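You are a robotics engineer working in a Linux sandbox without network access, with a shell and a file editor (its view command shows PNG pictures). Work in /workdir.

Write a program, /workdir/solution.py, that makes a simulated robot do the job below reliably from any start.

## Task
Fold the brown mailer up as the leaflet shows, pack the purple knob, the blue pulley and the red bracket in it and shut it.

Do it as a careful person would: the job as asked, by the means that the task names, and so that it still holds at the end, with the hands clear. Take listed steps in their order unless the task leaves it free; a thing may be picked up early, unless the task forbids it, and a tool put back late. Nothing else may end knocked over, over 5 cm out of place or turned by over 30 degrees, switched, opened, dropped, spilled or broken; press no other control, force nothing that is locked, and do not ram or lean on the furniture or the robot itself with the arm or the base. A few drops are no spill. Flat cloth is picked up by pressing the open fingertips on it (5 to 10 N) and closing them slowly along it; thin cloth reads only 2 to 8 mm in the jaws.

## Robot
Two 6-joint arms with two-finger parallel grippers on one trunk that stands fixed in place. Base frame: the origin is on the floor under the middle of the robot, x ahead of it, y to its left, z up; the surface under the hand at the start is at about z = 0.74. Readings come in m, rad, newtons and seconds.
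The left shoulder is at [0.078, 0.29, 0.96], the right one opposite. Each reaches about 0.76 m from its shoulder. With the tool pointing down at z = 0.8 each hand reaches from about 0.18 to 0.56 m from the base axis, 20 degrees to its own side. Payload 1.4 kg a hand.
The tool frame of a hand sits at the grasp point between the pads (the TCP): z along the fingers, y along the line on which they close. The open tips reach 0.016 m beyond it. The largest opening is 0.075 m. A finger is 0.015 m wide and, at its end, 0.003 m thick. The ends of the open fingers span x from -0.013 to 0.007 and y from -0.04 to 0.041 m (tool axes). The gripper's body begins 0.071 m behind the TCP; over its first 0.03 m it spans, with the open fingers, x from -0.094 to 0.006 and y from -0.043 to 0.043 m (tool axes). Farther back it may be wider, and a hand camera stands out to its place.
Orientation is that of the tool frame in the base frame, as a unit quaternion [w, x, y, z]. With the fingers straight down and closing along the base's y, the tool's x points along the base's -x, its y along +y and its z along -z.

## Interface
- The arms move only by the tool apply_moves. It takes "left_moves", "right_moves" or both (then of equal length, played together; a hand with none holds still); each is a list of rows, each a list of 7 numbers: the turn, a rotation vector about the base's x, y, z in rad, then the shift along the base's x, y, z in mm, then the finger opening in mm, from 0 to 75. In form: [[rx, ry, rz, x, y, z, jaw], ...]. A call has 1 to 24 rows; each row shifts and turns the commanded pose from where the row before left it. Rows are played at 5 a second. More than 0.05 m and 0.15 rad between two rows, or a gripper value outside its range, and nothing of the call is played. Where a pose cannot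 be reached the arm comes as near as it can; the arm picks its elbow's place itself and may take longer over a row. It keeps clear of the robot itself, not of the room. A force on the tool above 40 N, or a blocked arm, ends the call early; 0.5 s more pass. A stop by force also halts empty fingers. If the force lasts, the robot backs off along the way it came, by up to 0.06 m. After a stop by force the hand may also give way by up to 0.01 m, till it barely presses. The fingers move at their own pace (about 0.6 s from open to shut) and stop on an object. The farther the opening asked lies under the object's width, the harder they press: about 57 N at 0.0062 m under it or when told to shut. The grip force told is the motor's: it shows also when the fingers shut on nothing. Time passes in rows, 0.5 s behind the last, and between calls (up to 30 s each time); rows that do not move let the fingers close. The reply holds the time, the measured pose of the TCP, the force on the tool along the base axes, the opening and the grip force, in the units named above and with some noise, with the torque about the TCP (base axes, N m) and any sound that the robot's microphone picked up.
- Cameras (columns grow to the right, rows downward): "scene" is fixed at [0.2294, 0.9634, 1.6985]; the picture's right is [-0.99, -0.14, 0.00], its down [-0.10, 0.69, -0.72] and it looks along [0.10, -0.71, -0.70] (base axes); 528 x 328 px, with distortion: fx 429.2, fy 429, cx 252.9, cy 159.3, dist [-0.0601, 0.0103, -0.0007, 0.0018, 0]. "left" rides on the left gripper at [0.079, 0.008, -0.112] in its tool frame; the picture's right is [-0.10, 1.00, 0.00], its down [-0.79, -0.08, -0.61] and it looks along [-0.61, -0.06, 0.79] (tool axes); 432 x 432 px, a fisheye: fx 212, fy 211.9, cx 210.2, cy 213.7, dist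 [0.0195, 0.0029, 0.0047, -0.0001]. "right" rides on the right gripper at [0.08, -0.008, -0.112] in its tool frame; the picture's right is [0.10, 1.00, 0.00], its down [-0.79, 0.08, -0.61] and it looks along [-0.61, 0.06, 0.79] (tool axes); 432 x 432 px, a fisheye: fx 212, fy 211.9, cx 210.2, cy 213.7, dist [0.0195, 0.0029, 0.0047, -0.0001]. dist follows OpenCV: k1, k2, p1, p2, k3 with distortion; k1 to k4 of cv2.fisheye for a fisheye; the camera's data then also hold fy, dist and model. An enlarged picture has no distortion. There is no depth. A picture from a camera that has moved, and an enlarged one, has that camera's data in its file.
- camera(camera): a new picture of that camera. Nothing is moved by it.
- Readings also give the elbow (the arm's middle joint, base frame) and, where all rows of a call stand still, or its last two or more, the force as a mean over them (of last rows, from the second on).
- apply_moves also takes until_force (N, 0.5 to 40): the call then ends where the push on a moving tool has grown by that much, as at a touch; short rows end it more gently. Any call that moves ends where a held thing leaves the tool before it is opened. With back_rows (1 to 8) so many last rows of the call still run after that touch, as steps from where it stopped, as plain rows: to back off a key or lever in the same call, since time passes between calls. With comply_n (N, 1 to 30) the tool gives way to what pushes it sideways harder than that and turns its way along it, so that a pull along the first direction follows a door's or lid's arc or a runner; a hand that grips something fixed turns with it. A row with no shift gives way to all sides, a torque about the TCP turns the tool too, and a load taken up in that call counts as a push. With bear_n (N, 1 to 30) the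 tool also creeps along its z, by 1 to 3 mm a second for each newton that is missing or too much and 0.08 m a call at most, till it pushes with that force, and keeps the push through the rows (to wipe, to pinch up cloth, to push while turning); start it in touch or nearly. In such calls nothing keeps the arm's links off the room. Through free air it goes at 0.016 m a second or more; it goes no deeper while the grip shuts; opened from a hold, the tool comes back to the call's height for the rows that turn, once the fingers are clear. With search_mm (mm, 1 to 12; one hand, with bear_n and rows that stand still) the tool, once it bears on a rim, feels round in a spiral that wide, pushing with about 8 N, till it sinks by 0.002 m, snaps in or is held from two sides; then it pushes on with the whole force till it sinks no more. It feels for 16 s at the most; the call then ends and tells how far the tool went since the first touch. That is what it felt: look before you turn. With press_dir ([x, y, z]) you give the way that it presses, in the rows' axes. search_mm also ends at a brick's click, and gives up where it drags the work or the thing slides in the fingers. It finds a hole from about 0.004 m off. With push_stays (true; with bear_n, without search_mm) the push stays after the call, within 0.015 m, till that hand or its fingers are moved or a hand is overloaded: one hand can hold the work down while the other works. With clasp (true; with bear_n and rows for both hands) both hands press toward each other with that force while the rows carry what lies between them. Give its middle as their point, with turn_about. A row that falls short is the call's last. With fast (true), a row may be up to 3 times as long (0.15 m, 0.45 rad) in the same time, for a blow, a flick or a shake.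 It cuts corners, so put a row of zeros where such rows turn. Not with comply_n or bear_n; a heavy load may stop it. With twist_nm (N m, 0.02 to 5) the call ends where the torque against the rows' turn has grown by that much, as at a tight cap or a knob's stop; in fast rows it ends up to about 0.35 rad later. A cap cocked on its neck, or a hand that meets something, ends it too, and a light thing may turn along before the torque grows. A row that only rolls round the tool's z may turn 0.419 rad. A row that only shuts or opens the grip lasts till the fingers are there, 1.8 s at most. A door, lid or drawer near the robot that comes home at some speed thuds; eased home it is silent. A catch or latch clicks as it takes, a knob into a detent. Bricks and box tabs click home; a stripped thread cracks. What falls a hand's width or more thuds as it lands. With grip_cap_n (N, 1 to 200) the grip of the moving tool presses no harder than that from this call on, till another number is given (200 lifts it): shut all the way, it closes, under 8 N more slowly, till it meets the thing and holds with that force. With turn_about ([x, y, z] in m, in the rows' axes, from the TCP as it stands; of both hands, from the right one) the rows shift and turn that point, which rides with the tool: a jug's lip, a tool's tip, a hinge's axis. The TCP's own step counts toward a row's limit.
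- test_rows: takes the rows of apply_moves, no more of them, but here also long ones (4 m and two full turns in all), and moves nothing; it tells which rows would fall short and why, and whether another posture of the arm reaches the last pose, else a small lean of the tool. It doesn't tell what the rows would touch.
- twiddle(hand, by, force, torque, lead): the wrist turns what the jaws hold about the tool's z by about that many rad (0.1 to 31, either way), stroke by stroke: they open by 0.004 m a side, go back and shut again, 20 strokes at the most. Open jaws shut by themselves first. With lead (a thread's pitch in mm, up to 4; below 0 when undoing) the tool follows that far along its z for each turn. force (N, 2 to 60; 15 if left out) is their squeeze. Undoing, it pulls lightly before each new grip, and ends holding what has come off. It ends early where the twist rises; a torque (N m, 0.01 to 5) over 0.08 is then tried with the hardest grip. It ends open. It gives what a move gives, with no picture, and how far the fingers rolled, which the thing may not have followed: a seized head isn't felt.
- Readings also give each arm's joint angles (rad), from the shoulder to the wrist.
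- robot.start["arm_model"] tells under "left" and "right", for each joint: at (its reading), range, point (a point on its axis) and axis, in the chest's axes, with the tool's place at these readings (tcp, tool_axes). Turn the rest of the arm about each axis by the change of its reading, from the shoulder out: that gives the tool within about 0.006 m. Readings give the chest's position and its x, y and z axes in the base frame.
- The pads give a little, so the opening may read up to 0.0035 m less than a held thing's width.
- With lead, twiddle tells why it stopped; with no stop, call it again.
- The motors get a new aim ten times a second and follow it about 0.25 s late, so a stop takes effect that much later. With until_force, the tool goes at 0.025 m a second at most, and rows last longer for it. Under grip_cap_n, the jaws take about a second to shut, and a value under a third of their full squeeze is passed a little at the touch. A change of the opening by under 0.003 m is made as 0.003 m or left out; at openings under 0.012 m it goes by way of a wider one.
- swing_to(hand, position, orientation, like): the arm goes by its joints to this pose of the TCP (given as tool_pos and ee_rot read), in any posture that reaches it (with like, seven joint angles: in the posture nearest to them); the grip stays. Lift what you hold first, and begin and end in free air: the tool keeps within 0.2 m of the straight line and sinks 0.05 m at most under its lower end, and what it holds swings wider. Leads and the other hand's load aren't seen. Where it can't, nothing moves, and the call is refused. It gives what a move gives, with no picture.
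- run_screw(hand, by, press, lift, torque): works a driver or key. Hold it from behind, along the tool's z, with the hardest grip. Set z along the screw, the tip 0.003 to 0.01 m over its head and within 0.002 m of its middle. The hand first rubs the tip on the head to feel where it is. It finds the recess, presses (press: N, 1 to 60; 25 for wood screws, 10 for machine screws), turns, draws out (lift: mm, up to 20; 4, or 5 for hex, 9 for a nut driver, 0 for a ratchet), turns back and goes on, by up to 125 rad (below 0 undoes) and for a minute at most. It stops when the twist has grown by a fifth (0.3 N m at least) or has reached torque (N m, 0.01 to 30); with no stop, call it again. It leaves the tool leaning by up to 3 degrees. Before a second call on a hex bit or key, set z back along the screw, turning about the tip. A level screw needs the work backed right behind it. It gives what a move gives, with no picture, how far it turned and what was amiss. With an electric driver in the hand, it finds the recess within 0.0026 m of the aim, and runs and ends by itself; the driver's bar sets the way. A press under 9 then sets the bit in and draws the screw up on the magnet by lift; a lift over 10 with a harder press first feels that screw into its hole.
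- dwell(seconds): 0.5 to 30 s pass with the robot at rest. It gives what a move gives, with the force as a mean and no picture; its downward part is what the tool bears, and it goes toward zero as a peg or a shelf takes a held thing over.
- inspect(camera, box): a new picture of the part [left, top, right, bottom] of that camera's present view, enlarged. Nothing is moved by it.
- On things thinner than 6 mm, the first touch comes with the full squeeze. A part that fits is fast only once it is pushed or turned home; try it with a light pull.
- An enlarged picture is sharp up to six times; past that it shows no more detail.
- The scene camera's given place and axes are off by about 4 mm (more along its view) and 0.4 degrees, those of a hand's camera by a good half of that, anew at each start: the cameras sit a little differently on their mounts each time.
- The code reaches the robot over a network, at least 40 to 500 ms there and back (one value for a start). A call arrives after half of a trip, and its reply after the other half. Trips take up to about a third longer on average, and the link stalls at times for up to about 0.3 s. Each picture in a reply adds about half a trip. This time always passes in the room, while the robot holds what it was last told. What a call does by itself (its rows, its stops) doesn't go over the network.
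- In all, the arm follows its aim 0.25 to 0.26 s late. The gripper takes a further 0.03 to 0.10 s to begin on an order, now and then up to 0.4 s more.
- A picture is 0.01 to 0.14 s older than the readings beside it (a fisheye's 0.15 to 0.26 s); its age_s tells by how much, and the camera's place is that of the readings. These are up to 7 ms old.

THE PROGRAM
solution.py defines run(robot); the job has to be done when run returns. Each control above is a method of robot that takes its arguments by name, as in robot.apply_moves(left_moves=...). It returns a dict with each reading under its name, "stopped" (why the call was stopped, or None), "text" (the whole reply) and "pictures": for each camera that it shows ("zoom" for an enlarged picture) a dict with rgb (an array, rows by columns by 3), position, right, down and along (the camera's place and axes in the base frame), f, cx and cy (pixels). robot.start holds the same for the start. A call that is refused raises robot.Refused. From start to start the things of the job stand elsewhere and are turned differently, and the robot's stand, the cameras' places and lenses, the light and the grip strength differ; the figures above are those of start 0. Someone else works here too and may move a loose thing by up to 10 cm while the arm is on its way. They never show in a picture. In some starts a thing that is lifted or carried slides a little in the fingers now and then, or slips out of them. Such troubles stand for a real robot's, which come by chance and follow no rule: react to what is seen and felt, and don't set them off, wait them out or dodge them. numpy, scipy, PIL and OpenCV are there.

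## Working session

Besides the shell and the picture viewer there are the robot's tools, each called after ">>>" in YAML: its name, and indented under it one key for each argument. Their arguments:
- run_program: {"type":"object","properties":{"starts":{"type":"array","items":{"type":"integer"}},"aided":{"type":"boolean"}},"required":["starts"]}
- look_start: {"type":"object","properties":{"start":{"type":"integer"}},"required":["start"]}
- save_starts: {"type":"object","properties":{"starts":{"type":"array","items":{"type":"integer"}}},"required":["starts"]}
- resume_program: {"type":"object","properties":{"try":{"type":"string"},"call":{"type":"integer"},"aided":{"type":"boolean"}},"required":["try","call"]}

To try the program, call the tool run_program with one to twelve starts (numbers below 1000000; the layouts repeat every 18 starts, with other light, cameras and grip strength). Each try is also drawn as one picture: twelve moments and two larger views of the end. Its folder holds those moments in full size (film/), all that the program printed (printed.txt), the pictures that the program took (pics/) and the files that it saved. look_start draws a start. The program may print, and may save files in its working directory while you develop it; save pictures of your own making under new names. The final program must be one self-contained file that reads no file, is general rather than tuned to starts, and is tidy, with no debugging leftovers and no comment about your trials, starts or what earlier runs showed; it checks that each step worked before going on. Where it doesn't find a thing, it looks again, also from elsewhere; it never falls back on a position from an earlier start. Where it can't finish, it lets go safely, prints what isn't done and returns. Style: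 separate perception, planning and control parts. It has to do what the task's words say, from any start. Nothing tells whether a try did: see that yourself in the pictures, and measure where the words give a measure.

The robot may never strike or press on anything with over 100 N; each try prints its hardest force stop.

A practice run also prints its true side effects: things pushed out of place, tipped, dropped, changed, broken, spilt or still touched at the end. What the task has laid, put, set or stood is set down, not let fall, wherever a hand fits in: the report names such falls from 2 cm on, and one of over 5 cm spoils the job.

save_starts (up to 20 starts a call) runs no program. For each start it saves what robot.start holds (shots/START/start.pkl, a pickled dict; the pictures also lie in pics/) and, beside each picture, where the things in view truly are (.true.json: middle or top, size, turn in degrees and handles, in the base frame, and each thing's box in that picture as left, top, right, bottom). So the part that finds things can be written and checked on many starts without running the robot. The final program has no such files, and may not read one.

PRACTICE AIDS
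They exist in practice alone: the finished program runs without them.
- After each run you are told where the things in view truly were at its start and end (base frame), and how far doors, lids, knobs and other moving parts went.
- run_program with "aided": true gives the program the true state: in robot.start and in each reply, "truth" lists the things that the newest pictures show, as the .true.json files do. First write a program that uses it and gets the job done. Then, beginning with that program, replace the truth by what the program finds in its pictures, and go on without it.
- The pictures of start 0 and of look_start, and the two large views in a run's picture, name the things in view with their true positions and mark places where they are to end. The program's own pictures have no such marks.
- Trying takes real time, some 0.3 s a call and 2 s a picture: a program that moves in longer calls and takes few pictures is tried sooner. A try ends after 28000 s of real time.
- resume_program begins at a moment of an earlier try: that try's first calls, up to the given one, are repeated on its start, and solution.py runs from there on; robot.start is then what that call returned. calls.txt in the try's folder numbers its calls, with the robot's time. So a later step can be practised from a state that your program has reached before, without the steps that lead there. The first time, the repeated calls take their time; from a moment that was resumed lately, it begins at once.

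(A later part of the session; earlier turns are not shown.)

```bash
cd /workdir && cat src/5_planning.py
```

```text
# ======================================================================================
# Planning
# ======================================================================================

PAD_MIDDLE = np.array([-1.5, 0, TIP])


def attitude(yaw, lean_u=0, lean_v=0):
    """The tool pointing down with the blade's back at this yaw, its body then leaned toward u and v."""
    return rotation(np.radians([-lean_v, lean_u, 0])) @ rot_z(yaw) @ TOOL_DOWN


def square_attitude(yaw, lean_u=0, lean_v=0):
    """Like attitude, but at a yaw of 90 the pads stay parallel to the creases that run along v."""
    return rot_y(lean_u) @ rot_x(-lean_v) @ rot_z(yaw) @ TOOL_DOWN


def tip_pose(point, turn, jaw=0, finger=0):
    """The tool with one fingertip (0: the middle of both) over a point, its lowest corner at the point's height."""
    tip = PAD_MIDDLE + [0, finger * jaw / 2, 0]
    sides = (tip[1], tip[1] + 2.5 * finger) if finger else (-jaw / 2 - 2.5, jaw / 2 + 2.5)
    place = point - turn @ tip
    place[2] = point[2] - min((turn @ [x, y, TIP])[2] for x in (-7, 4) for y in sides)
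    return make_pose(turn, place)


def behind(panel, folds, spot, turn, jaw=0, finger=0, gap=0):
    """The tool whose finger touches a panel's outer face, with the fingertip over a spot of the panel."""
    frame = panel_pose(panel, folds)
    tool = make_pose(turn, transform(frame, [*spot, 0]) - turn @ (PAD_MIDDLE + [0, finger * jaw / 2, 0]))
    points = transform(inverse(frame) @ tool, finger_points(jaw, finger))
    depth = points[in_polygon(points, PANELS[panel].outline), 2].max()
    return shift(*(-(depth + gap) * frame[:3, 2])) @ tool


def tilt(angle):
    """The box frame with its front raised about the back crease."""
    return turn_about((BACK_U, 0, CARD / 2), (0, 1, 0), angle)


def viewing(camera, target):
    """The tool whose camera stands at one point and sees another, clear of its own fingers."""
    line = np.subtract(target, camera)
    lean = np.degrees(np.arctan2(np.hypot(line[0], line[1]), -line[2])) - 8
    turn = rot_z(np.degrees(np.arctan2(line[1], line[0]))) @ attitude(0, -lean)
    return make_pose(turn, camera - turn @ [79, 0, -112])


class Reach:
    """Makes aims for one hand from poses in a frame, as the left hand sees it."""

    def __init__(self, hand, frame):
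        self.mirror = np.eye(4) if hand.side > 0 else MIRROR
        self.frame = frame @ self.mirror

    def vector(self, vector):
        return self.frame[:3, :3] @ np.asarray(vector, float)

    def local(self, pose):
        return inverse(self.frame) @ pose @ self.mirror

    def pose(self, tool, jaw=0, push=NO_PUSH, step=14):
        return Aim(self.frame @ tool @ self.mirror, jaw, self.vector(push), step)

    def tip(self, point, turn, jaw=0, finger=0, push=NO_PUSH, step=30):
        return self.pose(tip_pose(point, turn, jaw, finger), jaw, push, step)

    def beside(self, aim, offset, step=30):
        return Aim(shift(*self.vector(offset)) @ aim.pose, aim.jaw, step=step)


class WingGrip:
    """The poses of a hand that pinches the lid's wing and so steers the lid and the back wall.

    The pads turn on the card as the wall comes up: 'twist' is the tool's turn about them.
    """

    PAD = np.array([-3, 0, 5.0])

    def __init__(self, hand):
        self.hand = hand
        self.along, self.aside = 182.0, 0.0

    def tool(self, back, wing, twist, lid=0):
        turn = rot_x(-90) @ rot_y(twist) @ TOOL_DOWN
        grip = make_pose(turn, [self.along, 120, CARD / 2] - turn @ self.PAD)
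        return shift(y=self.aside) @ panel_pose("wing", {"back": back, "lid": lid, "wing": wing}) @ grip

    def aim(self, frame, back, wing, twist, lid=0, push=NO_PUSH, jaw=0, step=14):
        return Reach(self.hand, frame).pose(self.tool(back, wing, twist, lid), jaw, push, step)

    def pry(self, frame, v, z, push=NO_PUSH, step=30):
        """The outer finger's pad at the flat wing's edge."""
        return Reach(self.hand, frame).tip((197, v, z), attitude(0, -18, 8), 46, 1, push, step)

    def fork(self, frame, v, z, push=NO_PUSH, step=8):
        """The open jaws round the wing's raised edge; the place is that of the lower fingertip."""
        turn = self.tool(0, 35, self.first_twist(frame))[:3, :3]
        return Reach(self.hand, frame).pose(make_pose(turn, [185, v, z] - turn @ (PAD_MIDDLE + [0, 25, 0])), 50, push, step)

    def pinch(self, frame):
        return self.aim(frame, 0, 35, self.first_twist(frame))

    def raising(self, room, frames, back, wing=None, lid=0):
        """The aim for this angle of the back wall in the first frame, and the wing's angle at that aim.

        Its twist is one that the arm can keep in all the frames; where need be, the wing is bent farther.
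        """
        wing = np.interp(back, [20, 45, 60, 75, 98], [35, 30, 25, 18, 10]) if wing is None else wing
        wanted = np.interp(back, [20, 45, 55, 75, 98], [-14, -5, 10, 18, 22])
        options = [(0.4 * abs(twist - wanted) + 0.7 * more, twist, wing + more) for twist in range(-35, 51, 5) for more in (0, 8, 16)]
        best, best_merit = None, -np.inf
        for cost, twist, angle in sorted(options):
            if 10 - cost > best_merit:
                aims = [self.aim(frame, back, angle, twist, lid) for frame in frames]
                merit = min(room.margin(self.hand, aims), 10) - cost
                if merit > best_merit:
                    best, best_merit = (aims[0], angle), merit
        return best

    def first_twist(self, frame):
        """The wrist cannot point the fingers back at the robot."""
        return -14 + np.clip(self.hand.side * heading(frame) + 5, -20, 0)

    def refit(self, frame, back, wing):
        """Takes over where the pads truly sit, given the folds that the hand was sent to make."""
        true = transform(Reach(self.hand, frame).local(self.hand.tool()), self.PAD)
        planned = transform(self.tool(back, wing, 0), self.PAD)
        radii = [np.hypot(point[0] - BACK_U, point[2] - CARD / 2) for point in (true, planned)]
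        self.along += np.clip(radii[0] - radii[1], -6, 6)
        self.aside += np.clip(true[1] - planned[1], -12, 12)


class FrontGrip:
    """The poses of a hand that pinches the front wall."""

    SPOT = 70

    def __init__(self, hand, v=SPOT):
        self.hand = hand
        turn = rot_y(-90) @ square_attitude(-90, 0, 22)
        self.grip = make_pose(turn, [-92, v, CARD / 2] - turn @ PAD_MIDDLE)

    def aim(self, frame, front, push=NO_PUSH, jaw=0, step=14):
        return Reach(self.hand, frame).pose(panel_pose("front", {"front": front}) @ self.grip, jaw, push, step)

    def refit(self, frame):
        """Takes over where the pads truly sit; returns the wall's angle, which is that of the pads."""
        tool = Reach(self.hand, frame).local(self.hand.tool())
        front = np.degrees(np.arctan2(tool[0, 1], tool[2, 1]))
        self.grip = inverse(panel_pose("front", {"front": front})) @ tool
        return front


def curl_pose(outer, top, inner, lean_v, jaw=0, gap=None):
    """The tool whose inner finger leads the inner wall round, and its opening.

    With a gap, the jaws open until the other finger stands that far off the outer wall.
    """
    folds = {"outer": outer, "top": top, "inner": inner}
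    turn = attitude(0, np.interp(outer + top, [60, 135], [-12, -24]), lean_v)
    for _ in range(1 if gap is None else 4):
        tool = behind("inner", folds, (-22, INNER_V + 42), turn, jaw, -1)
        if gap is not None:
            points = transform(tool, finger_points(jaw, 1))
            low = points[points[:, 2] < max(60, points[:, 2].min() + 1)]
            jaw = float(np.clip(jaw + (99.7 + gap - low[:, 1].min()) / cosd(lean_v), 0, 74))
    return tool, jaw


def cage_pose(back, lid, tuck, lean_u, depth, jaw=None):
    """The tool with one fingertip on the tuck flap, so far from its crease, and the other finger on the lid."""
    folds = {"back": back, "lid": lid, "tuck": tuck}
    turn = square_attitude(-90, lean_u, 26)
    across = turn[:, 1] * np.sign(turn[0, 1])
    fingertip = transform(panel_pose("tuck", folds), [TUCK_U + depth, -10, 0])
    if jaw is None:
        frame = panel_pose("lid", folds)
        to_corner = transform(frame, [240, -10, 0]) - fingertip
        jaw = float(np.clip(max(to_corner @ frame[:3, 2] / (across @ frame[:3, 2]), to_corner @ across), 8, 74))
    return make_pose(turn, fingertip + across * jaw / 2 - turn @ PAD_MIDDLE), jaw


def pressing(hand, frame, u, v, turn, force):
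    """The aims above a spot of the mailer, close over it, on it and pressing it; the attitude is in base axes."""
    reach = Reach(hand, shift(*transform(Reach(hand, frame).frame, (u, v, 0))))
    return [reach.tip((0, 0, 30), turn), reach.tip((0, 0, 9), turn, step=11), reach.tip((0, 0, CARD), turn, step=3.5),
            reach.tip((0, 0, CARD), turn, push=down(force))]


def pressing_lid(hand, frame):
    return pressing(hand, frame, 165, 24, attitude(0, -18, 22), 19)


def pressing_floor(hand, frame):
    """The way of holding the floor down that fits between the trunk and the rising lid."""
    return pressing(hand, frame, max(-30, 268 - frame[0, 3]), 0, attitude(-90, -12, 30), 13)


def highest_back(helper, frame):
    """How far the back wall can rise before the lid meets the motor that stands out of the helper's wrist."""
    _, points, axes = helper.kinematics.chain(helper.joints)
    u, _, z = transform(inverse(frame) @ helper.arm.base, points[4] + np.outer((46, -46), axes[4])).T
    to_motor = np.degrees(np.arctan2(z, u - BACK_U)).min()
    return 92 if to_motor > 95 else to_motor - 13


@dataclass(frozen=True)
class Grasp:
    """How a hand stands on a part: its yaw in base axes, how far ahead of the part's middle, and its leans.

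    'lean' is toward the hand's camera, 'cant' to its left.
    """
    hand: Hand
    yaw: float
    ahead: float
    lean: float
    cant: float = 0.0

    def overreach(self):
        """How far the fingertips lie ahead of the part's middle, when the leaning pads are on their spot."""
        return self.ahead + 7 * sind(self.lean)

    def aim(self, place, height, jaw=0, push=NO_PUSH, step=30):
        tip = np.r_[place[:2], TABLE + height] + self.overreach() * rot_z(self.yaw)[:, 0]
        return Aim(tip_pose(tip, rot_z(self.yaw) @ attitude(0, -self.lean, self.cant)), jaw, np.array(push), step)

    def way_from(self, start, place, height, jaw=0, step=30):
        """The aims that lead over a place, turning the way round that the wrist can go."""
        halfway = replace(self, yaw=(heading(start.pose) + self.yaw) / 2)
        return [halfway.aim((transform(start.pose, PAD_MIDDLE) + np.r_[place[:2], 0]) / 2, height, jaw, step=step),
                self.aim(place, height, jaw, step=step)]


class Room:
    """What the arms keep clear of: the trunk, all that is not bare mat, loose parts and the open box."""

    TRUNK_FRONT, TRUNK_TOP = 160, 850
    BOX_BLOCKS = (((0, 0, 0), (66, 102, 62)), ((72, 0, 0), (24, 138, 235)))
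    PACKING_LEAN, OPENING, HOVER = 28, 64, 105
    LEANS = (28, 14, 38, 0)

    def __init__(self, mat, parts=(), box=None):
        self.mat, self.parts, self.box = mat, list(parts), box

    def clearance(self, points):
        height, on_mat = points[:, 2] - TABLE, self.mat.depth(points)
        gaps = [np.maximum(on_mat, height - np.clip(70 - 0.8 * on_mat, 70, 150)),
                np.linalg.norm(np.maximum(points[:, ::2] - [self.TRUNK_FRONT, self.TRUNK_TOP], 0), axis=1) - 30]
        gaps += [np.maximum(np.linalg.norm(points[:, :2] - part[:2, 3], axis=1) - PART_RADIUS, height - PART_HEIGHT)
                 for part in self.parts]
        if self.box is not None:
            local = transform(inverse(self.box), points)
            gaps += [(np.abs(local - middle) - half).max(1) for middle, half in self.BOX_BLOCKS]
        return np.min(gaps, 0)

    def margin(self, hand, aims):
        """The least room in mm that the arm has at these aims; a degree to a joint's limit counts as 3 mm."""
        joints, margins = np.radians([20, 20, 90, 40, 90, 0]), []
        low, high = hand.kinematics.limits.T
        for aim in aims:
            joints, miss, lean = hand.arm.solve(aim.pose, joints)
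            spare = np.degrees(np.minimum(joints - low, high - joints) - Arm.LIMIT_MARGIN).min()
            axes = hand.kinematics.chain(joints)[1]
            margins += [3 * (spare - lean) - 20 * miss, self.clearance(transform(aim.pose, hand_points(aim.jaw))).min(),
                        self.clearance(np.linspace(axes[2], axes[3], 6)).min() - 35]
        return min(margins)

    def best_grasp(self, hand, place, grips, leans=LEANS, refused=()):
        """The grasp nearest to the one that packing needs that has room enough, and its margin."""
        def awkwardness(grasp):
            return 0.3 * abs(grasp.lean - self.PACKING_LEAN) + 0.04 * abs(grasp.yaw)

        best, best_margin, best_merit = None, 0, -np.inf
        for grasp in sorted((Grasp(hand, *grip, lean) for grip in grips for lean in leans), key=awkwardness):
            if 16 - awkwardness(grasp) <= best_merit:
                break
            if grasp in refused:
                continue
            aims = [grasp.aim(place, height, self.OPENING) for height in (2, self.HOVER)]
            if self.box is not None:
                aims += [aims[1].towards(beside_box(hand, self.box), share) for share in (0.3, 0.6)]
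            margin = self.margin(hand, aims)
            if min(margin, 16) - awkwardness(grasp) > best_merit:
                best, best_margin, best_merit = grasp, margin, min(margin, 16) - awkwardness(grasp)
        return best, best_margin

    def carrying_height(self, start, end):
        way = np.c_[np.linspace(start[:2], end[:2], 12), np.full(12, TABLE + 40)]
        return 40 if self.mat.depth(way).min() > 35 else 100


def within_reach(frame):
    """The frame from which the hands wait and look: the mailer's, but clear of the trunk."""
    return on_table(max(frame[0, 3], 370), frame[1, 3], np.clip(heading(frame), -5, 5))


def beside_box(hand, frame, jaw=0):
    return Reach(hand, within_reach(frame)).tip((-25, 245, Room.HOVER), attitude(0, -Room.PACKING_LEAN), jaw)


def packing_grasp(grasp, frame, slot):
    """The grasp that fits between the walls and the lid over a slot, and the place that the part gets by it."""
    placing = replace(grasp, yaw=heading(frame), lean=Room.PACKING_LEAN, cant=-0.12 * slot[1])
    tip_u = np.clip(slot[0] + placing.overreach(), -16, 7)
    return placing, transform(frame, (tip_u - placing.overreach(), slot[1], 0))


ANY_YAW = range(-100, 101, 20)


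def grips_of(part, pose):
    """The tool's yaws in base axes at which a part can be held, each with its distance ahead."""
    if part.grips is None:
        return [(yaw, 0) for yaw in ANY_YAW]
    return [((heading(pose) + yaw + 180) % 360 - 180, ahead) for yaw, ahead in part.grips]


class Layout:
    """Which hand leads, where the mailer lies for each side and for packing, and where the parts can wait."""

    FOLDING_X, PACKING_X = 395, 372
    FLAPS = prism([(u, side * v) for u, v in ((-120, 152), (-58, 222), (58, 222), (120, 152)) for side in (1, -1)], 0, 0)
    HAND_ROOM = prism(itertools.product((-130, 120), (0, 275)), 0, 0)

    def __init__(self, hands, mat, start):
        self.hands, self.mat, self.start, self.blank = hands, mat, start, TableMap()
        for polygon in OUTLINE.polygons(Box(start)):
            self.blank.mark_hull(polygon)
        self.leader, self.follower = max(itertools.permutations(hands), key=lambda pair: self.lead_margin(*pair, start))
        self.first, self.second = (self.folding_place(hand) for hand in (self.leader, self.follower))
        self.packing = on_table(self.PACKING_X, np.clip((self.first + self.second)[1, 3] / 2, -50, 50))
        self.busy = TableMap()
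        for before, after in ((start, self.first), (self.first, self.second), (self.second, self.packing)):
            for share in np.linspace(0.1, 1, 10):
                self.busy.mark_hull(transform(blend(before, after, share), self.FLAPS))
        for hand, place in ((self.leader, self.first), (self.follower, self.second)):
            self.busy.mark_hull(transform(Reach(hand, place).frame, self.HAND_ROOM))
        points = np.vstack([transform(aim.pose, hand_points(aim.jaw)) for aim in self.wing_aims(self.leader, start)])
        self.busy.mark_hull(points[points[:, 2] < TABLE + PART_HEIGHT + 10])

    @staticmethod
    def wing_aims(hand, start):
        grip = WingGrip(hand)
        return [grip.pry(start, 146, 0), grip.fork(start, 150, 30), grip.fork(start, 143, 2), grip.pinch(start),
                grip.aim(start, 75, 18, 20)]

    def lead_margin(self, hand, helper, start):
        room = Room(self.mat)
        return min(room.margin(hand, self.wing_aims(hand, start)),
                   room.margin(helper, pressing_lid(helper, start)[:1] + pressing_floor(helper, start)[:2]) + 10)

    def folding_place(self, hand):
        """Near the robot's middle, with bare mat under the flaps and nothing under the hand that folds a flap and its ears."""
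        def zone(us, vs):
            return np.array([(u, hand.side * v, 0) for u in range(*us, 15) for v in range(*vs, 10)])

        free = self.mat.with_near_side()
        zones = ((self.mat, zone((-90, 91), (-240, 231)), 1), (free, zone((-90, 91), (240, 351)), 1),
                 (free, zone((105, 136), (-90, 251)), 2), (free, zone((150, 196), (130, 251)), 0.5))

        def cost(place):
            taken = sum(weight * np.sum(area.depth(transform(place, points)) < 5) for area, points, weight in zones) / 900
            x, y = place[:2, 3]
            awkward = [(self.FOLDING_X - x) / 220, y / 1500, max(0, -hand.side * y - 90) / 350, heading(place) / 150]
            return taken + np.sum(np.square(awkward))

        return min((on_table(self.FOLDING_X - nearer, y, hand.side * yaw)
                    for nearer in (0, 15) for y in range(-180, 181, 5) for yaw in (0, 5)), key=cost)

    def hand_for(self, pose):
        return self.hands[int(pose[1, 3] < self.packing[1, 3])]

    def in_the_way(self, part, pose):
        later = Room(self.mat, box=self.packing)
        return (self.busy.depth(pose[:3, 3]) > -PART_RADIUS
                or later.best_grasp(self.hand_for(pose), pose[:3, 3], grips_of(part, pose))[1] < 0)

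    def waiting_place(self, grasp, origin, others):
        """A free place near by, out of the way, where the part can be taken again; and how to set it down there."""
        hand, spots = grasp.hand, TableMap.CELLS[::2, ::2].reshape(-1, 2)
        reach = np.linalg.norm(spots - hand.kinematics.points[0, :2], axis=1)
        spots = spots[(reach < 590) & (spots[:, 0] > 210) & (hand.side * (spots[:, 1] - self.packing[1, 3]) > 170)]
        free = np.min([self.mat.depth(spots), -self.busy.depth(spots), -self.blank.depth(spots)]
                      + [np.linalg.norm(spots - other[:2, 3], axis=1) - 45 for other in others], 0) - PART_RADIUS
        merits = np.minimum(free, 15) - np.linalg.norm(spots - origin[:2], axis=1) / 40
        later, options = Room(self.mat, others, self.packing), []
        for index in np.argsort(-merits)[:40]:
            setting, margin = later.best_grasp(hand, spots[index], [(yaw, grasp.ahead) for yaw in ANY_YAW], (grasp.lean,))
            options.append((min(margin, free[index]), spots[index], setting))
            if options[-1][0] > 10:
                break
        return max(options, key=lambda option: option[0])[1:]
```

```bash
cd /workdir && cat src/6_bench.py src/9_job.py
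```

```text
# ======================================================================================
# The bench: looking and moving with a belief of where things are
# ======================================================================================

LOOKOUT = viewing((-110, 260, 260), (20, 0, 80))
PAST_WING = viewing((-120, 50, 300), (30, 75, 90))
ONE_CARD = (1.3, 4.0)
DOUBLE_WALL = (6.5, 10.5)
A_PART = (12, 49)


class Bench:
    """The robot at its work, and what it believes of the mailer and the parts."""

    def __init__(self, robot):
        self.driver = Driver(robot)
        self.hands = self.driver.hands
        self.box = Box(on_table(325, 50))
        self.parts = {}
        self.mat = TableMap()
        self.unsure, self.settled, self.farthest = set(), set(), {}

    def other(self, hand):
        return self.hands[hand.side > 0]

    def reach(self, hand):
        return Reach(hand, self.box.pose)

    def move(self, aims, wait=0, pose=None, grip=FULL_GRIP, **folds):
        """Moves the hands; the mailer is expected to take this pose and these folds."""
        self.unsure.update(folds)
        try:
            self.driver.move(aims, wait, grip)
        except Setback:
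            if pose is not None:
                self.expect(blend(self.box.pose, pose, self.driver.progress))
            raise
        self.expect(pose, **folds)

    def expect(self, pose=None, **folds):
        self.box = Box(self.box.pose if pose is None else pose, {**self.box.folds, **folds})
        self.unsure.update(folds)
        self.farthest.update({crease: max(angle, self.farthest.get(crease, 0)) for crease, angle in folds.items()})

    def settle(self, **folds):
        """These creases are locked and need no more looking at."""
        self.expect(**folds)
        self.settled.update(folds)

    def confirm_hold(self, hand, thing, widths):
        if not widths[0] < hand.width < widths[1]:
            raise Setback(f"the {hand.name} hand missed the {thing}: it closed to {hand.width:.1f} mm")
        hand.hold = Hold(thing, hand.width, hand.tool()[2, 3] if thing in self.parts else None)

    def release(self, hand, jaw=30, distance=60):
        hand.hold = None
        opened = hand.aim.eased().but(jaw=jaw)
        self.move({hand: [hand.aim.eased(), opened, opened, opened.backed_off(distance)]})

    def withdraw(self):
        """Lowers what the hands hold to the table, lets go and draws both hands back."""
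        def drop(hand):
            if hand.hold is None:
                return 0
            if hand.hold.height:
                return hand.aim.pose[2, 3] - hand.hold.height
            return min(transform(self.box.pose, (u, 0, 0))[2] for u in (-BACK_U, BACK_U)) - TABLE

        lowered = {hand: Aim(shift(z=-max(0, drop(hand))) @ hand.aim.pose, hand.aim.jaw, step=10) for hand in self.hands}
        opened = {hand: aim.but(jaw=np.clip(hand.width + 12, 30, 75)) for hand, aim in lowered.items()}
        holders = [hand for hand in self.hands if hand.hold]
        for hand in holders:
            hand.hold = None
        for group in ([hand for hand in self.hands if hand not in holders], holders):
            if group:
                self.move({hand: [lowered[hand], opened[hand], opened[hand], opened[hand].backed_off(70)] for hand in group})

    def come_forward(self, hand):
        """A hand that is behind the raised lid goes round its wing."""
        reach = Reach(hand, laid_flat(self.box.pose))
        u, v, z = reach.local(hand.aim.pose)[:3, 3]
        if u > 30 and self.box["back"] > 25:
            aside = reach.beside(hand.aim, (0, max(0, 270 - v), max(0, 150 - z)))
            self.move({hand: [aside, reach.beside(beside_box(hand, self.box.pose, aside.jaw), (0, 25, 45))]})

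    def take_stock(self):
        """With no hand on it, the card may have sprung back by over a third, and slid."""
        loose = [crease for crease in self.farthest if crease not in self.settled]
        self.expect(**{crease: min(self.box[crease], 90) for crease in loose})
        sprung = self.box.folded(**{crease: min(self.box[crease], max(0.62 * (self.farthest[crease] - 11), 0)) for crease in loose})
        for hand in self.hands:
            self.come_forward(hand)
        self.look_out(self.hands, others=[sprung, sprung.placed(sprung.pose @ shift(x=22))])

    def look(self, hands, spread=ON_TABLE, others=()):
        """Takes pictures from where these hands are and fits the mailer to them, from the belief and from other guesses."""
        pictures = [self.driver.picture(hand) for hand in hands]
        guesses = [box.placed(laid_flat(box.pose)) if spread == ON_TABLE else box for box in (self.box, *others)]
        held = {"front" for hand in self.hands if hand.hold and hand.hold.thing == "front wall"}
        creases = [crease for crease in PANELS if crease in self.box.folds and crease not in self.settled | held]
        sighting = max((refit_box(pictures, guess, spread, creases, [crease for crease in creases if crease in self.unsure])
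                        for guess in guesses), key=merit_of)
        if not convincing(sighting):
            raise Setback("the mailer is not to be made out")
        self.box, self.unsure = sighting.box, set()
        if spread == ON_TABLE:
            self.box = self.box.placed(laid_flat(self.box.pose))

    def look_out(self, hands, view=LOOKOUT, others=()):
        """Looks at the mailer from above its sides."""
        self.move({hand: [Reach(hand, within_reach(self.box.pose)).pose(view, hand.aim.jaw, step=40)] for hand in hands}, wait=1)
        for hand in hands:
            if hand.astray or np.linalg.norm(hand.tip_error()) > 8:
                self.driver.restate(hand)
        self.look(hands, others=others)


class Survey:
    """Finds the flat mailer and the parts, and calibrates both arms on the mailer's outline."""

    # The TCP's place over the mailer and the tool's attitude.
    VIEWS = (((20, 120, 120), (-10, 0, 25)), ((10, 135, 110), (-90, -10, 0)), ((30, 135, 130), (-60, -8, 44)),
             ((20, 120, 130), (-30, 8, 0)), ((50, 130, 135), (0, -25, 6)), ((20, 170, 160), (80, 0, 45)))
    FIRST_REACHES = (28, 24, 20, 16, 11, 7, 5, 3, 3)

    def __init__(self, bench):
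        self.bench = bench
        self.pictures = []

    def calibrate(self):
        bench, driver = self.bench, self.bench.driver
        self.find_blank()
        centre = self.centre_of_views()
        for hand in bench.hands:
            hand.arm.sightings.clear()
        self.pictures, misses = [], {}
        bench.move({hand: [Reach(hand, centre).pose(make_pose(TOOL_DOWN, (0, 170, 210)), 75, step=40)] for hand in bench.hands})
        for place, angles in self.VIEWS:
            view = make_pose(attitude(*angles), place)
            bench.move({hand: [Reach(hand, centre).pose(view, 75, step=40)] for hand in bench.hands}, wait=2)
            for hand in bench.hands:
                picture = driver.picture(hand)
                seen = self.sight_blank(picture, (60, 60, 16))
                if seen:
                    picture.pose = bench.box.pose @ inverse(seen.pose) @ picture.pose
                    misses[hand] = hand.learn(picture.pose)
                    self.pictures.append(picture)
        for hand in bench.hands:
            if len(misses.get(hand, [])) > 4 and misses[hand].max() > 6:
                misses[hand] = hand.arm.forget_worst()
            if len(misses.get(hand, [])) < 4 or misses[hand].max() > 6:
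                raise Setback("the pictures of the flat mailer disagree")
        for picture in self.pictures:
            bench.mat.mark_bare_mat(picture)
        for polygon in OUTLINE.polygons(bench.box):
            bench.mat.mark_hull(polygon, grow=1)

    def centre_of_views(self):
        """Where both arms will work, as far as the mailer is still seen well from there."""
        middle = self.bench.box.pose[:2, 3] + (30, 0)
        offset = np.clip(middle, (330, -60), (405, 100)) - middle
        return on_table(*middle + offset / max(1, np.linalg.norm(offset) / 90))

    def sight_blank(self, picture, spans):
        """The flat mailer where a hand's picture shows it, or None."""
        for searched in (False, True):
            guess = search_box([picture], self.bench.box, spans, (30, 30, 16)) if searched else self.bench.box
            sighting = fit_box([picture], guess, UNCALIBRATED, reaches=self.FIRST_REACHES)
            if sighting.hits >= 75 and sighting.agreement >= 0.72:
                return sighting.box
        return None

    def find_blank(self):
        """The scene camera places the mailer best, where a hand's camera bears it out."""
        bench, spans = self.bench, (150, 300, 48)
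        bench.box = Box(on_table(325, 50))
        scene = bench.driver.scene_picture()
        from_scene = fit_box([scene], search_box([scene], bench.box, spans, (30, 30, 16)), reaches=(12, 8, 5, 3, 3))
        from_hand = next(filter(None, (self.sight_blank(bench.driver.picture(hand), spans) for hand in bench.hands)), None)
        if convincing(from_scene) and (not from_hand or np.linalg.norm((from_hand.pose - from_scene.box.pose)[:3, 3]) < 70):
            bench.box = Box(laid_flat(from_scene.box.pose))
        elif from_hand:
            bench.box = Box(laid_flat(from_hand.pose))
        else:
            raise Setback("the flat mailer is not in sight")

    def find_parts(self):
        for part in PARTS:
            pose = find_part(self.pictures, part, SEVERAL_SIGHTINGS)
            self.bench.parts[part.name] = self.search_part(part) if pose is None else pose
            self.bench.mat.mark_hull(transform(self.bench.parts[part.name], part.hull), grow=2)

    def search_part(self, part):
        """Looks over the table from one place after another."""
        bench, pictures = self.bench, []
        for hand in bench.hands:
            bench.come_forward(hand)
        for x, y, yaw in ((330, 230, 0), (330, 330, 40), (300, 200, -50), (260, 330, 70)):
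            bench.move({hand: [Reach(hand, on_table(0, 0)).pose(make_pose(attitude(yaw), (x, y, 250)), 75, step=40)]
                        for hand in bench.hands})
            pictures += [bench.driver.picture(hand) for hand in bench.hands]
            pose = find_part(pictures, part, SEVERAL_SIGHTINGS)
            if pose is not None:
                return pose
        raise Setback(f"the {part.name} is not in sight")


# ======================================================================================
# The job
# ======================================================================================


class Job:
    """Does the steps in their order and tries a step again after a setback."""

    ATTEMPTS = 4

    def __init__(self, robot):
        self.bench = Bench(robot)
        self.layout = self.porter = self.long_walls = self.side_walls = self.lid = None
        self.done = 0

    def steps(self):
        return [("finding the mailer and the parts", self.survey), ("making room", self.make_room),
                ("folding the back wall", self.back_wall), ("folding the front wall", self.front_wall),
                ("folding the first side", self.first_side), ("folding the second side", self.second_side),
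                ("packing the parts", self.pack), ("shutting the lid", self.shut)]

    def survey(self):
        survey = Survey(self.bench)
        survey.calibrate()
        survey.find_parts()

    def plan(self):
        bench = self.bench
        self.layout = Layout(bench.hands, bench.mat, bench.box.pose)
        self.porter = Porter(bench, self.layout)
        self.long_walls = LongWalls(bench, self.layout.leader, self.layout.first)
        self.side_walls = (FirstSideWall(bench, self.layout.leader, self.layout.first),
                           SecondSideWall(bench, self.layout.follower, self.layout.second))
        self.lid = Lid(bench, self.layout.leader)

    def make_room(self):
        bench = self.bench
        if self.porter:
            self.porter.find_dropped()
        self.plan()
        bench.move({hand: [Reach(hand, self.layout.packing).tip((-30, 230, 150), attitude(0, -20), step=40)] for hand in bench.hands})
        self.porter.clear_the_way()

    def back_wall(self):
        if self.bench.box["back"] < 25 and not near(self.bench.box.pose, self.layout.start, 25, 10):
            self.make_room()
        self.long_walls.bring_to_place()
        self.long_walls.crease_back()

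    def front_wall(self):
        self.long_walls.fold_front()

    def first_side(self):
        self.side_walls[0].fold()
        self.bench.settle(front=90, back=89)
        self.bench.settled.remove("lid")

    def second_side(self):
        self.side_walls[1].fold()

    def set_straight(self):
        """Slides the box to where it is packed and shut, unless it stands there."""
        bench, hand = self.bench, self.layout.leader
        if hand.hold or not near(bench.box.pose, self.layout.packing, 25, 7):
            slide_by_wall(bench, hand, self.layout.packing)
            bench.release(hand)

    def pack(self):
        self.set_straight()
        self.bench.look_out(self.bench.hands)
        self.porter.pack_all()

    def shut(self):
        if all(self.bench.box[flap] < 25 for flap in ("lid", "tuck", "wing", "wing_r")):
            self.set_straight()
        self.lid.close()

    def recover(self):
        """Sets down what is held, takes both hands out of the way and looks at the mailer anew."""
        try:
            self.bench.withdraw()
            if self.done:
                self.bench.take_stock()
        except (Setback, self.bench.driver.robot.Refused) as trouble:
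            print(f"While recovering: {trouble}")

    def attempt(self, name, step):
        for _ in range(self.ATTEMPTS):
            try:
                step()
                return True
            except (Setback, self.bench.driver.robot.Refused) as trouble:
                print(f"While {name}: {trouble}")
                self.recover()
        return False

    def run(self):
        steps = self.steps()
        while self.done < len(steps) and self.attempt(*steps[self.done]):
            self.done += 1
        if self.done < len(steps):
            print("Not done:", "; ".join(name for name, _ in steps[self.done:]))


def run(robot):
    Job(robot).run()
```

```bash
cd /workdir && sed -n 1,380p src/7_steps.py
```

```text
# ======================================================================================
# The steps of the job
# ======================================================================================


class LongWalls:
    """One hand steers the lid by a wing; the other holds the floor, creases the back wall and takes the front wall."""

    LIFT = 120

    def __init__(self, bench, hand, place):
        self.bench, self.hand, self.helper, self.place = bench, hand, bench.other(hand), place
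        self.grip = WingGrip(hand)

    def steer(self, back, wing=0, lid=0, twist=30, frame=None, **options):
        return self.grip.aim(self.bench.box.pose if frame is None else frame, back, wing, twist, lid, **options)

    def take_wing(self):
        self.grip = WingGrip(self.hand)
        if self.bench.box["back"] < 25:
            self.pry_wing()
        else:
            self.pinch_raised_wing()
        self.bench.confirm_hold(self.hand, "wing", ONE_CARD)

    def pry_wing(self):
        """Pries the flat wing up by its edge, slips a finger under it and pinches it."""
        bench, hand, helper, grip = self.bench, self.hand, self.helper, self.grip
        before = bench.box.pose
        bench.move({hand: [bench.reach(hand).beside(grip.pry(before, 150, 100), (-45, 0, 0), 40)],
                    helper: [bench.reach(helper).beside(pressing_lid(helper, before)[0], (-15, 50, 80), 40)]}, wait=1)
        bench.look(bench.hands)
        frame = bench.box.pose
        if not near(frame, before, 25, 10):
            raise Setback("the mailer has been moved")

        def edge(*spot, **options):
            return grip.pry(frame, *spot, **options)

        holding = pressing_lid(helper, frame)
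        bench.move({hand: [edge(145, 15), edge(145, 0, step=8), edge(145, 0, down(5))], helper: holding}, back=0)
        if bench.box[hand.own("wing")] < 9:
            seat = [edge(138, 0, (0, -3, -5)), edge(135, 0, (0, -6, -5)), edge(135, 0, (0, -9, -4)), edge(135, 0, (0, -9.5, -3))]
            arc = [edge(WING_V - 1 + 49 * cosd(angle), 49 * sind(angle), (0, -9.5, 0), 4) for angle in (4, 10, 20, 31, 42)]
            aims = seat + arc + [edge(128, 33), edge(146, 30)]
            bench.move({hand: aims, helper: [holding[-1].but(push=holding[-1].push - 0.4 * aim.push * (1, 1, 0)) for aim in aims]},
                       **hand.own_folds(wing=17))
        pinch = grip.pinch(frame)
        bench.move({hand: [edge(148, 25), grip.fork(frame, 152, 25, step=30), grip.fork(frame, 144, 2), grip.fork(frame, 143, 2, down(2)),
                           grip.fork(frame, 130, 2, (0, -3, -1), 5), grip.fork(frame, 119, 7, (0, -2, 0), 5),
                           pinch.but(jaw=8, step=5), pinch]}, wait=3, **hand.own_folds(wing=35))

    def pinch_raised_wing(self):
        bench, hand, box = self.bench, self.hand, self.bench.box
        astride = self.grip.raising(Room(bench.mat), [box.pose], box["back"], box[hand.own("wing")], box["lid"])[0].but(jaw=44)
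        off = astride.backed_off(55)
        bench.move({hand: [bench.reach(hand).beside(off, (-30, 20, 50)), off, astride, astride.but(jaw=10), astride.but(jaw=0)]}, wait=3)

    def bring_to_place(self):
        """Raises the lid clear of what stands behind it and slides the mailer to where both hands reach it well."""
        bench, hand, helper, room = self.bench, self.hand, self.helper, Room(self.bench.mat)
        self.take_wing()
        start, on_floor = bench.box.pose, pressing_floor(helper, bench.box.pose)
        bench.move({helper: [helper.aim.eased(), bench.reach(helper).beside(helper.aim, (0, 0, 25))] + on_floor})
        top = highest_back(helper, start)
        rising = [self.grip.raising(room, [start], back)[0] for back in np.linspace(20, top, 6)
                  if back > min(bench.box["back"], top - 1)]
        carrying, wing = self.grip.raising(room, [blend(start, self.place, share) for share in (0, 0.5, 1)], 55, 20)
        bench.move({hand: rising}, back=top - 6, lid=6, **hand.own_folds(wing=10))
        bench.driver.dwell(8)
        bench.move({hand: [self.grip.raising(room, [start], (top + 55) / 2)[0], carrying]},
                   wait=2, back=50, lid=5, **hand.own_folds(wing=wing))
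        bench.move({helper: [on_floor[1], bench.reach(helper).beside(on_floor[1], (10, 50, 110))]})
        for _ in range(3):
            grip = inverse(bench.box.pose) @ hand.aim.pose
            way = [shift(z=3) @ blend(bench.box.pose, self.place, share) for share in (0.1, 0.5, 0.9)] + [self.place]
            bench.move({hand: [Aim(pose @ grip, step=12) for pose in way],
                        helper: [Reach(helper, self.place).pose(LOOKOUT, step=40)]}, wait=2, pose=self.place)
            bench.look([helper], SLIGHTLY_RAISED)
            bench.expect(laid_flat(bench.box.pose))
            if near(bench.box.pose, self.place, 15, 5):
                self.grip.refit(bench.box.pose, 55, wing)
                return
        raise Setback("the mailer does not follow the hand")

    def crease_back(self):
        """Card springs back by almost half, so the wall is folded right over and pressed."""
        bench, hand, helper = self.bench, self.hand, self.helper
        reach = bench.reach(helper)
        turn = attitude(-30, -22, 25)
        on_floor = pressing(helper, bench.box.pose, -30, 0, turn, 17)
        bench.move({helper: [reach.tip((-50, 40, 100), turn)] + on_floor})
        bench.move({hand: [self.steer(75, 12, twist=25), self.steer(94, 4, push=down(3))]}, back=94, **hand.own_folds(wing=4))
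        bench.move({hand: [self.steer(96, 4, push=down(6))],
                    helper: [on_floor[1], reach.tip((-42, 0, 22), turn), reach.tip((-70, 40, 60), turn),
                             reach.tip((-100, 190, 120), attitude(-40, -15, 30))]})
        turn = attitude(-55, 0, 22)
        bench.move({hand: [self.steer(back, 0, lid, push=down(6)) for back, lid in ((110, -2), (124, -4), (138, -6))],
                    helper: [reach.tip((-40, 240, 120), turn), reach.tip((45, 220, 90), turn)]},
                   back=133, **hand.own_folds(wing=0))

        def on_wall(back, force, gap=0):
            spot = transform(panel_pose("back", {"back": back}), [BACK_U + 49, 30, -gap]) + [4 * sind(back), 0, 0]
            return reach.tip(spot, turn, push=force * np.array([-sind(back + 6), 0, cosd(back + 6)]), step=30 if gap else 8)

        bench.move({helper: [reach.tip((42, 130, 70), turn), on_wall(135, 0, 16), on_wall(136, 3)]})
        for back, force in ((141, 7), (145, 11), (149, 15), (153, 19)):
            bench.move({helper: [on_wall(back, force)], hand: [self.steer(back, -2, -6, push=(0.35 * force, 0, -4))]},
                       wait=6, back=back - 6)
        # Meanwhile the wing is bent back: if it stayed bent from the prying, it would catch the side flap.
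        bench.move({hand: [self.steer(153, -22, -6).but(push=hand.aim.push)]})
        bench.driver.dwell(8)
        bench.move({hand: [self.steer(142, 0, -6, push=down(5))],
                    helper: [on_wall(146, 0), on_wall(140, 0, 25), reach.tip((36, 130, 70), turn), reach.tip((30, 230, 100), turn)]},
                   back=136, lid=-3, back_ear=-24, back_ear_r=-24)
        bench.move({hand: [self.steer(125, 0, -4, push=down(4)), self.steer(105, 0, -3, push=down(2)), self.steer(90, 2, -1)],
                    helper: [reach.tip((-60, 250, 160), turn)]}, back=90)
        bench.look_out([helper])
        self.grip.refit(bench.box.pose, 90, 2)

    def fold_front(self):
        """The flat front wall can only be taken in the air; both hands fold it up as they set the mailer down."""
        bench, hand, helper = self.bench, self.hand, self.helper
        if not hand.hold:
            self.take_wing()
        start = bench.box.pose
        air = shift(-10, 15 * hand.side, self.LIFT) @ self.place @ make_pose(rot_z(18 * hand.side))
        bench.move({hand: [self.steer(78, 5, frame=shift(z=20) @ start), self.steer(69, 7, frame=shift(z=50) @ start),
                           self.steer(60, 8, frame=air, step=20)],
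                    helper: [Reach(helper, air).pose(viewing((-170, 270, 150), (0, 0, 40)), 46, step=40)]},
                   wait=2, pose=shift(z=-12) @ air @ tilt(10), back=70)
        bench.look([helper], IN_THE_AIR)
        level = self.fork_front()
        grip = FrontGrip(helper)
        offset, steering, folding = inverse(air) @ level, [], []
        for share in np.r_[np.linspace(0, 1, 15)[1:-2], np.linspace(0.89, 1, 5)]:
            frame = blend(air, shift(z=self.LIFT) @ self.place, ramp(share, 0.3, 0.9))
            frame = shift(z=-self.LIFT * ramp(share, 0.3, 1)) @ frame
            steering.append(self.steer(60 + 24 * share, 8 - 5 * share, frame=frame, step=40))
            frame = frame @ blend(offset, np.eye(4), min(1, 1.5 * share)) @ tilt(26 * (1 - share))
            folding.append(grip.aim(frame, np.interp(share, [0, 0.3, 0.8], [14, 50, 90]), step=40))
        bench.move({hand: steering, helper: folding}, pose=self.place, back=84, front=90)
        # In lightly shut jaws the card can turn, so that the floor comes to lie flat.
        bench.move({hand: [self.steer(84, -10, push=down(3))], helper: [folding[-1].but(push=down(7))]},
                   wait=8, grip=8, **hand.own_folds(wing=0))
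        bench.release(hand)

    def fork_front(self):
        """Takes the front wall between the open jaws; returns the mailer's frame without its tilt."""
        bench, helper = self.bench, self.helper
        turn = square_attitude(-90, -50, 22)

        def frames():
            level = bench.box.pose @ tilt(-np.degrees(np.arcsin(-bench.box.pose[2, 0])))
            return level, transform(inverse(level) @ bench.box.panel("front"), [-120, FrontGrip.SPOT * helper.side, CARD / 2])

        def fork(ahead, up, step=30):
            level, edge = frames()
            tip = [edge[0] + ahead, FrontGrip.SPOT, edge[2] + up]
            return Reach(helper, level).pose(make_pose(turn, tip - turn @ PAD_MIDDLE), 46, step=step)

        bench.move({helper: [fork(-45, 60), fork(-25, 25)]})
        with suppress(Setback):  # this nearer look only refines the last one
            bench.look([helper], IN_THE_AIR)
        level, seated = frames()[0], fork(28, 0, 10)
        pinch = FrontGrip(helper).aim(level @ tilt(26), 14)
        bench.move({helper: [fork(-16, 2), seated]})
        bench.move({helper: [seated.towards(pinch, 0.7).but(jaw=40), pinch.but(jaw=12), pinch]},
                   wait=3, pose=level @ tilt(26), back=84, front=14)
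        bench.confirm_hold(helper, "front wall", ONE_CARD)
        return level


class SideWall:
    """One hand folds in the ears of its side, rolls the side flap over them and locks its tabs in the floor.

    A subclass says how the other hand holds the mailer meanwhile.
    """

    # An ear's angle, and the tool's attitude at that angle.
    EAR_ATTITUDES = {"front_ear": ((-15, 0, -2, 16), (55, 0, -17, 18), (152, 0, -22, 21)),
                     "back_ear": ((-65, 10, 6, 44), (-15, 10, -4, 44), (30, 25, -12, 44), (90, 68, -22, 41), (152, 68, -33, 41))}

    def __init__(self, bench, hand, place):
        self.bench, self.hand, self.helper, self.place = bench, hand, bench.other(hand), place
        self.clicks_before_rolling = None

    def fold(self):
        """Goes on from the state that the pictures show."""
        self.hold_mailer()
        if self.clicks_before_rolling is None:
            self.fold_ears()
            self.lift_flap()
            self.fold_ears()
        if self.angle("outer") < 80:
            self.square_walls()
            self.roll()
        else:
            self.bench.move({self.hand: [self.astride(100, 130, 44), self.astride(88, 72, 44)]})
        self.lock()

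    def angle(self, crease):
        return self.bench.box[self.hand.own(crease)]

    def walls(self):
        return {crease: self.bench.box[crease] for crease in ("front", "back", "lid")}

    def fold_ear(self, ear, approach, retreat, farthest, seconds):
        """Folds an ear far over and holds it there, so that it springs back to a right angle."""
        bench, hand, reach = self.bench, self.hand, self.bench.reach(self.hand)
        keys = np.array(self.EAR_ATTITUDES[ear], float)
        spot = (np.sign(PANELS[ear].outline[0, 0]) * (BACK_U + 30), WALL_V + 42)

        def push(angle, force=1.5):
            folds = {**self.walls(), ear: angle}
            tool = behind(ear, folds, spot, attitude(*(np.interp(angle, keys[:, 0], keys[:, k]) for k in (1, 2, 3))))
            return reach.pose(tool, push=force * panel_pose(ear, folds)[:3, 2])

        start = min(self.angle(ear), 0)
        first, last = push(start - 20, 0), push(100, 0)
        bench.move({hand: [reach.beside(first, offset) for offset in approach] + [first]})
        angles = np.linspace(start, farthest, 10)
        bench.move({hand: [push(angle) for angle in angles]})
        if hand.is_off_aim():
            way_back = [push(angle, 0) for angle in angles[::-1]] + [first] + [reach.beside(first, offset) for offset in approach[::-1]]
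            bench.move({hand: way_back}, **hand.own_folds(**{ear: start}))
            return
        bench.expect(**hand.own_folds(**{ear: farthest}))
        bench.driver.dwell(seconds)
        bench.move({hand: [push(125, 0), last, reach.beside(last, retreat)]}, **hand.own_folds(**{ear: 90}))

    def ears_are_in(self):
        return min(self.angle("front_ear"), self.angle("back_ear")) >= 70

    def fold_ears(self):
        bench = self.bench
        for _ in range(3):
            if self.ears_are_in():
                return
            if self.angle("front_ear") < 70:
                self.fold_ear("front_ear", [(0, 30, 90), (0, 10, 55)], (0, 20, 45), 152, 2)
            if self.angle("back_ear") < 70:
                self.fold_ear("back_ear", [(-70, 70, 55), (0, 70, 55)], (-5, 50, 25), 160, 7)
                if "back" not in bench.settled:
                    bench.expect(back=bench.box["back"] - 12)
            bench.look_out([self.hand])
        if not self.ears_are_in():
            raise Setback(f"the {self.hand.name} ears do not stay in")

    def low(self, v, z, step=30):
        return self.bench.reach(self.hand).tip((-32, v, z), attitude(0, -10, np.interp(v, [205, 240], [46, 34])), step=step)

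    def curl(self, outer, top=0, inner=0, lean=None, jaw=0, gap=None, force=0, step=12):
        lean = np.interp(outer, [30, 60, 90], [50, 45, 30]) if lean is None else lean
        tool, jaw = curl_pose(outer, top, inner, lean, jaw, gap)
        normal = panel_pose("inner", {"outer": outer, "top": top, "inner": inner})[:3, 2]
        return self.bench.reach(self.hand).pose(tool, jaw, force * normal, step)

    def astride(self, v, z, jaw, push=NO_PUSH, step=30):
        return self.bench.reach(self.hand).tip((-22, v, z), attitude(0, -24), jaw, push=push, step=step)

    def lift_flap(self):
        """The helper lifts the flap's edge off the table and lowers it onto a finger, which bends it up for good."""
        bench, hand, helper = self.bench, self.hand, self.helper
        if self.angle("outer") > 10:
            return
        before, (lifting, lifted, resting) = bench.box, self.lifting()
        under, curls = self.low(205, 5, 10), [self.curl(outer) for outer in (16, 21, 26, 30)]
        bench.move({hand: [self.low(215, 100), self.low(245, 45), self.low(238, 5)], helper: lifting}, pose=lifted.pose, **lifted.folds)
        bench.move({hand: [under]})
        bench.move({hand: curls, helper: lifting[-2::-1] + [resting]}, pose=before.pose, **{**before.folds, hand.own("outer"): 28})
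        bench.move({hand: [self.curl(36, force=1), self.curl(46, force=1)]}, wait=3, **hand.own_folds(outer=46))
        bench.move({hand: [self.curl(30), self.curl(12), self.low(245, 10), self.low(250, 70)]}, **hand.own_folds(outer=18))
        bench.look_out([hand])
        if self.angle("outer") < 8:
            raise Setback(f"the {hand.name} flap stays flat")

    def raise_straight_flap(self):
        bench, hand = self.bench, self.hand
        bench.move({hand: [self.low(230, 130), self.low(245, 30), self.low(235, 5), self.low(205, 5, 10), self.curl(25)]})
        bench.move({hand: [self.curl(outer, force=1) for outer in (40, 52, 64, 77, 90)]}, **hand.own_folds(outer=90))
        self.clicks_before_rolling = bench.driver.clicks
        bench.move({hand: [self.curl(90, 20, lean=28, force=2.5), self.curl(90, 45, lean=25, jaw=25, force=3),
                           self.curl(90, 68, lean=23, jaw=50, gap=20, force=3), self.curl(90, 90, lean=20, jaw=60, gap=10, force=3)]},
                   **hand.own_folds(top=90))

    def raise_curled_flap(self):
        """A flap that has been rolled before stays curled: it passes between the open jaws while one finger raises the outer wall."""
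        bench, hand, reach = self.bench, self.hand, self.bench.reach(self.hand)

        def push(outer, force=0, gap=0):
            folds = {"outer": outer}
            tool = behind("outer", folds, (-22, WALL_V + 48), attitude(0, -24, 40), 74, 1, gap)
            return reach.pose(tool, 74, force * panel_pose("outer", folds)[:3, 2], 12)

        start, top, inner = (self.angle(crease) for crease in ("outer", "top", "inner"))
        first = push(min(start, 50), gap=5)
        bench.move({hand: [reach.beside(first, (-30, 50, 90)), first.backed_off(60), first]})
        bench.move({hand: [push(outer, 2) for outer in np.linspace(start, 90, 4)]
                    + [self.curl(90, top, inner, 30, 60, 0, 1), self.curl(90, 88, 30, 12, 60, 1, 3)]}, **hand.own_folds(outer=90, top=88))

    def roll(self):
        """Turns the inner wall down, and waits for the crease of the wall's top to lose some of its spring."""
        bench, hand = self.bench, self.hand
        turning = [self.curl(90, 90, inner, lean, jaw, gap, force, 5) for inner, lean, jaw, gap, force
                   in ((15, 15, 60, 3, 3), (32, 9, 50, 0, 3), (47, 3, 40, 0, 2), (62, 0, 30, 0, 1))]
        if self.clicks_before_rolling is None:
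            self.raise_straight_flap()
        else:
            self.raise_curled_flap()
            del turning[0]
        bench.move({hand: turning}, **hand.own_folds(top=90, inner=60))
        if hand.is_off_aim():
            raise Setback(f"the {hand.name} inner wall does not turn down")
        bench.driver.dwell(9)

    def seat_tabs(self):
        """A hard pinch brings the tabs over their slots; as it eases they slide down into them."""
        bench, hand = self.bench, self.hand
        bench.move({hand: [self.astride(82.7, 22, 34), self.astride(82.7, 3, 34, step=6), self.astride(82.7, 3, 34, down(6))]}, wait=1)
        if hand.is_off_aim():
            raise Setback(f"the {hand.name} hand does not get astride of its wall")
        bench.move({hand: [self.astride(82.7, 5, 34), self.astride(87.7, 6, 20), self.astride(WALL_V, 7, 0)]}, wait=3,
                   **hand.own_folds(top=75, inner=105, front_ear=90, back_ear=90))
        if not DOUBLE_WALL[0] < hand.width < DOUBLE_WALL[1]:
            raise Setback(f"the {hand.name} inner wall did not go down: the jaws closed to {hand.width:.1f} mm")
        for grip in (3.5, 2):
            bench.move({hand: [self.astride(WALL_V, 3, 0, down(6))]}, wait=4, grip=grip)
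        bench.move({hand: [self.astride(WALL_V, 5, 30)]}, wait=1, grip=bench.driver.grip)
        bench.move({hand: [self.astride(WALL_V, 73, 30)]})

    def press_top(self, u):
        reach, turn = self.bench.reach(self.hand), attitude(-65, -18, 8)
        above = reach.tip((u - 5, 93, 82), turn)
        self.bench.move({self.hand: [above, reach.tip((u, 93, 62), turn, step=6), reach.tip((u, 93, 61), turn, push=down(19))]}, wait=5)
        self.bench.move({self.hand: [reach.tip((u, 93, 62), turn), above]})

    def lock(self):
        """Seats the tabs and presses on the wall's top, till both have clicked into their slots."""
        bench, hand = self.bench, self.hand
        for u in (-5, -5, -30, 12, -5):
            self.seat_tabs()
            self.press_top(u)
            if bench.driver.clicks >= self.clicks_before_rolling + 2:
                bench.settle(**hand.own_folds(outer=90, top=81, inner=98, front_ear=90, back_ear=90))
                return
            bench.move({hand: [self.astride(88, 72, 44)]})
        raise Setback(f"the tabs of the {hand.name} wall did not click")


class FirstSideWall(SideWall):
    """The helper holds the front wall upright; the back wall has to stand by itself."""

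    def __init__(self, bench, hand, place):
        super().__init__(bench, hand, place)
        self.grip = FrontGrip(self.helper)

    def hold_mailer(self):
        bench, helper = self.bench, self.helper
        bench.settle(lid=0)
        bench.look_out([self.hand])
        if not helper.hold:
            take_front_wall(bench, helper, FrontGrip.SPOT)
        bench.expect(front=self.grip.refit(bench.box.pose))
        front = 88 if self.angle("outer") < 10 else 90
        if not near(bench.box.pose, self.place, 12, 5):
            way = [shift(z=2) @ bench.box.pose, shift(z=2) @ self.place, self.place]
            bench.move({helper: [self.grip.aim(pose, front) for pose in way]}, pose=self.place, front=front)
            bench.look_out([self.hand])
            self.grip.refit(bench.box.pose)
        bench.move({helper: [self.grip.aim(bench.box.pose, front), self.grip.aim(bench.box.pose, front, down(12))]}, front=front)

    def lifting(self):
        """The helper's aims that lift the flap's edge, the mailer at their end and the aim that holds it down again."""
        pose = self.bench.box.pose
        self.grip.refit(pose)
        rising = [self.grip.aim(shift(z=z) @ pose, 88, step=20 if z else 5) for z in (0, 18, 35, 50)]
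        return rising, Box(pose @ tilt(24), {"front": 64}), self.grip.aim(pose, 90, down(12))

    def nudge_back(self, angle):
```

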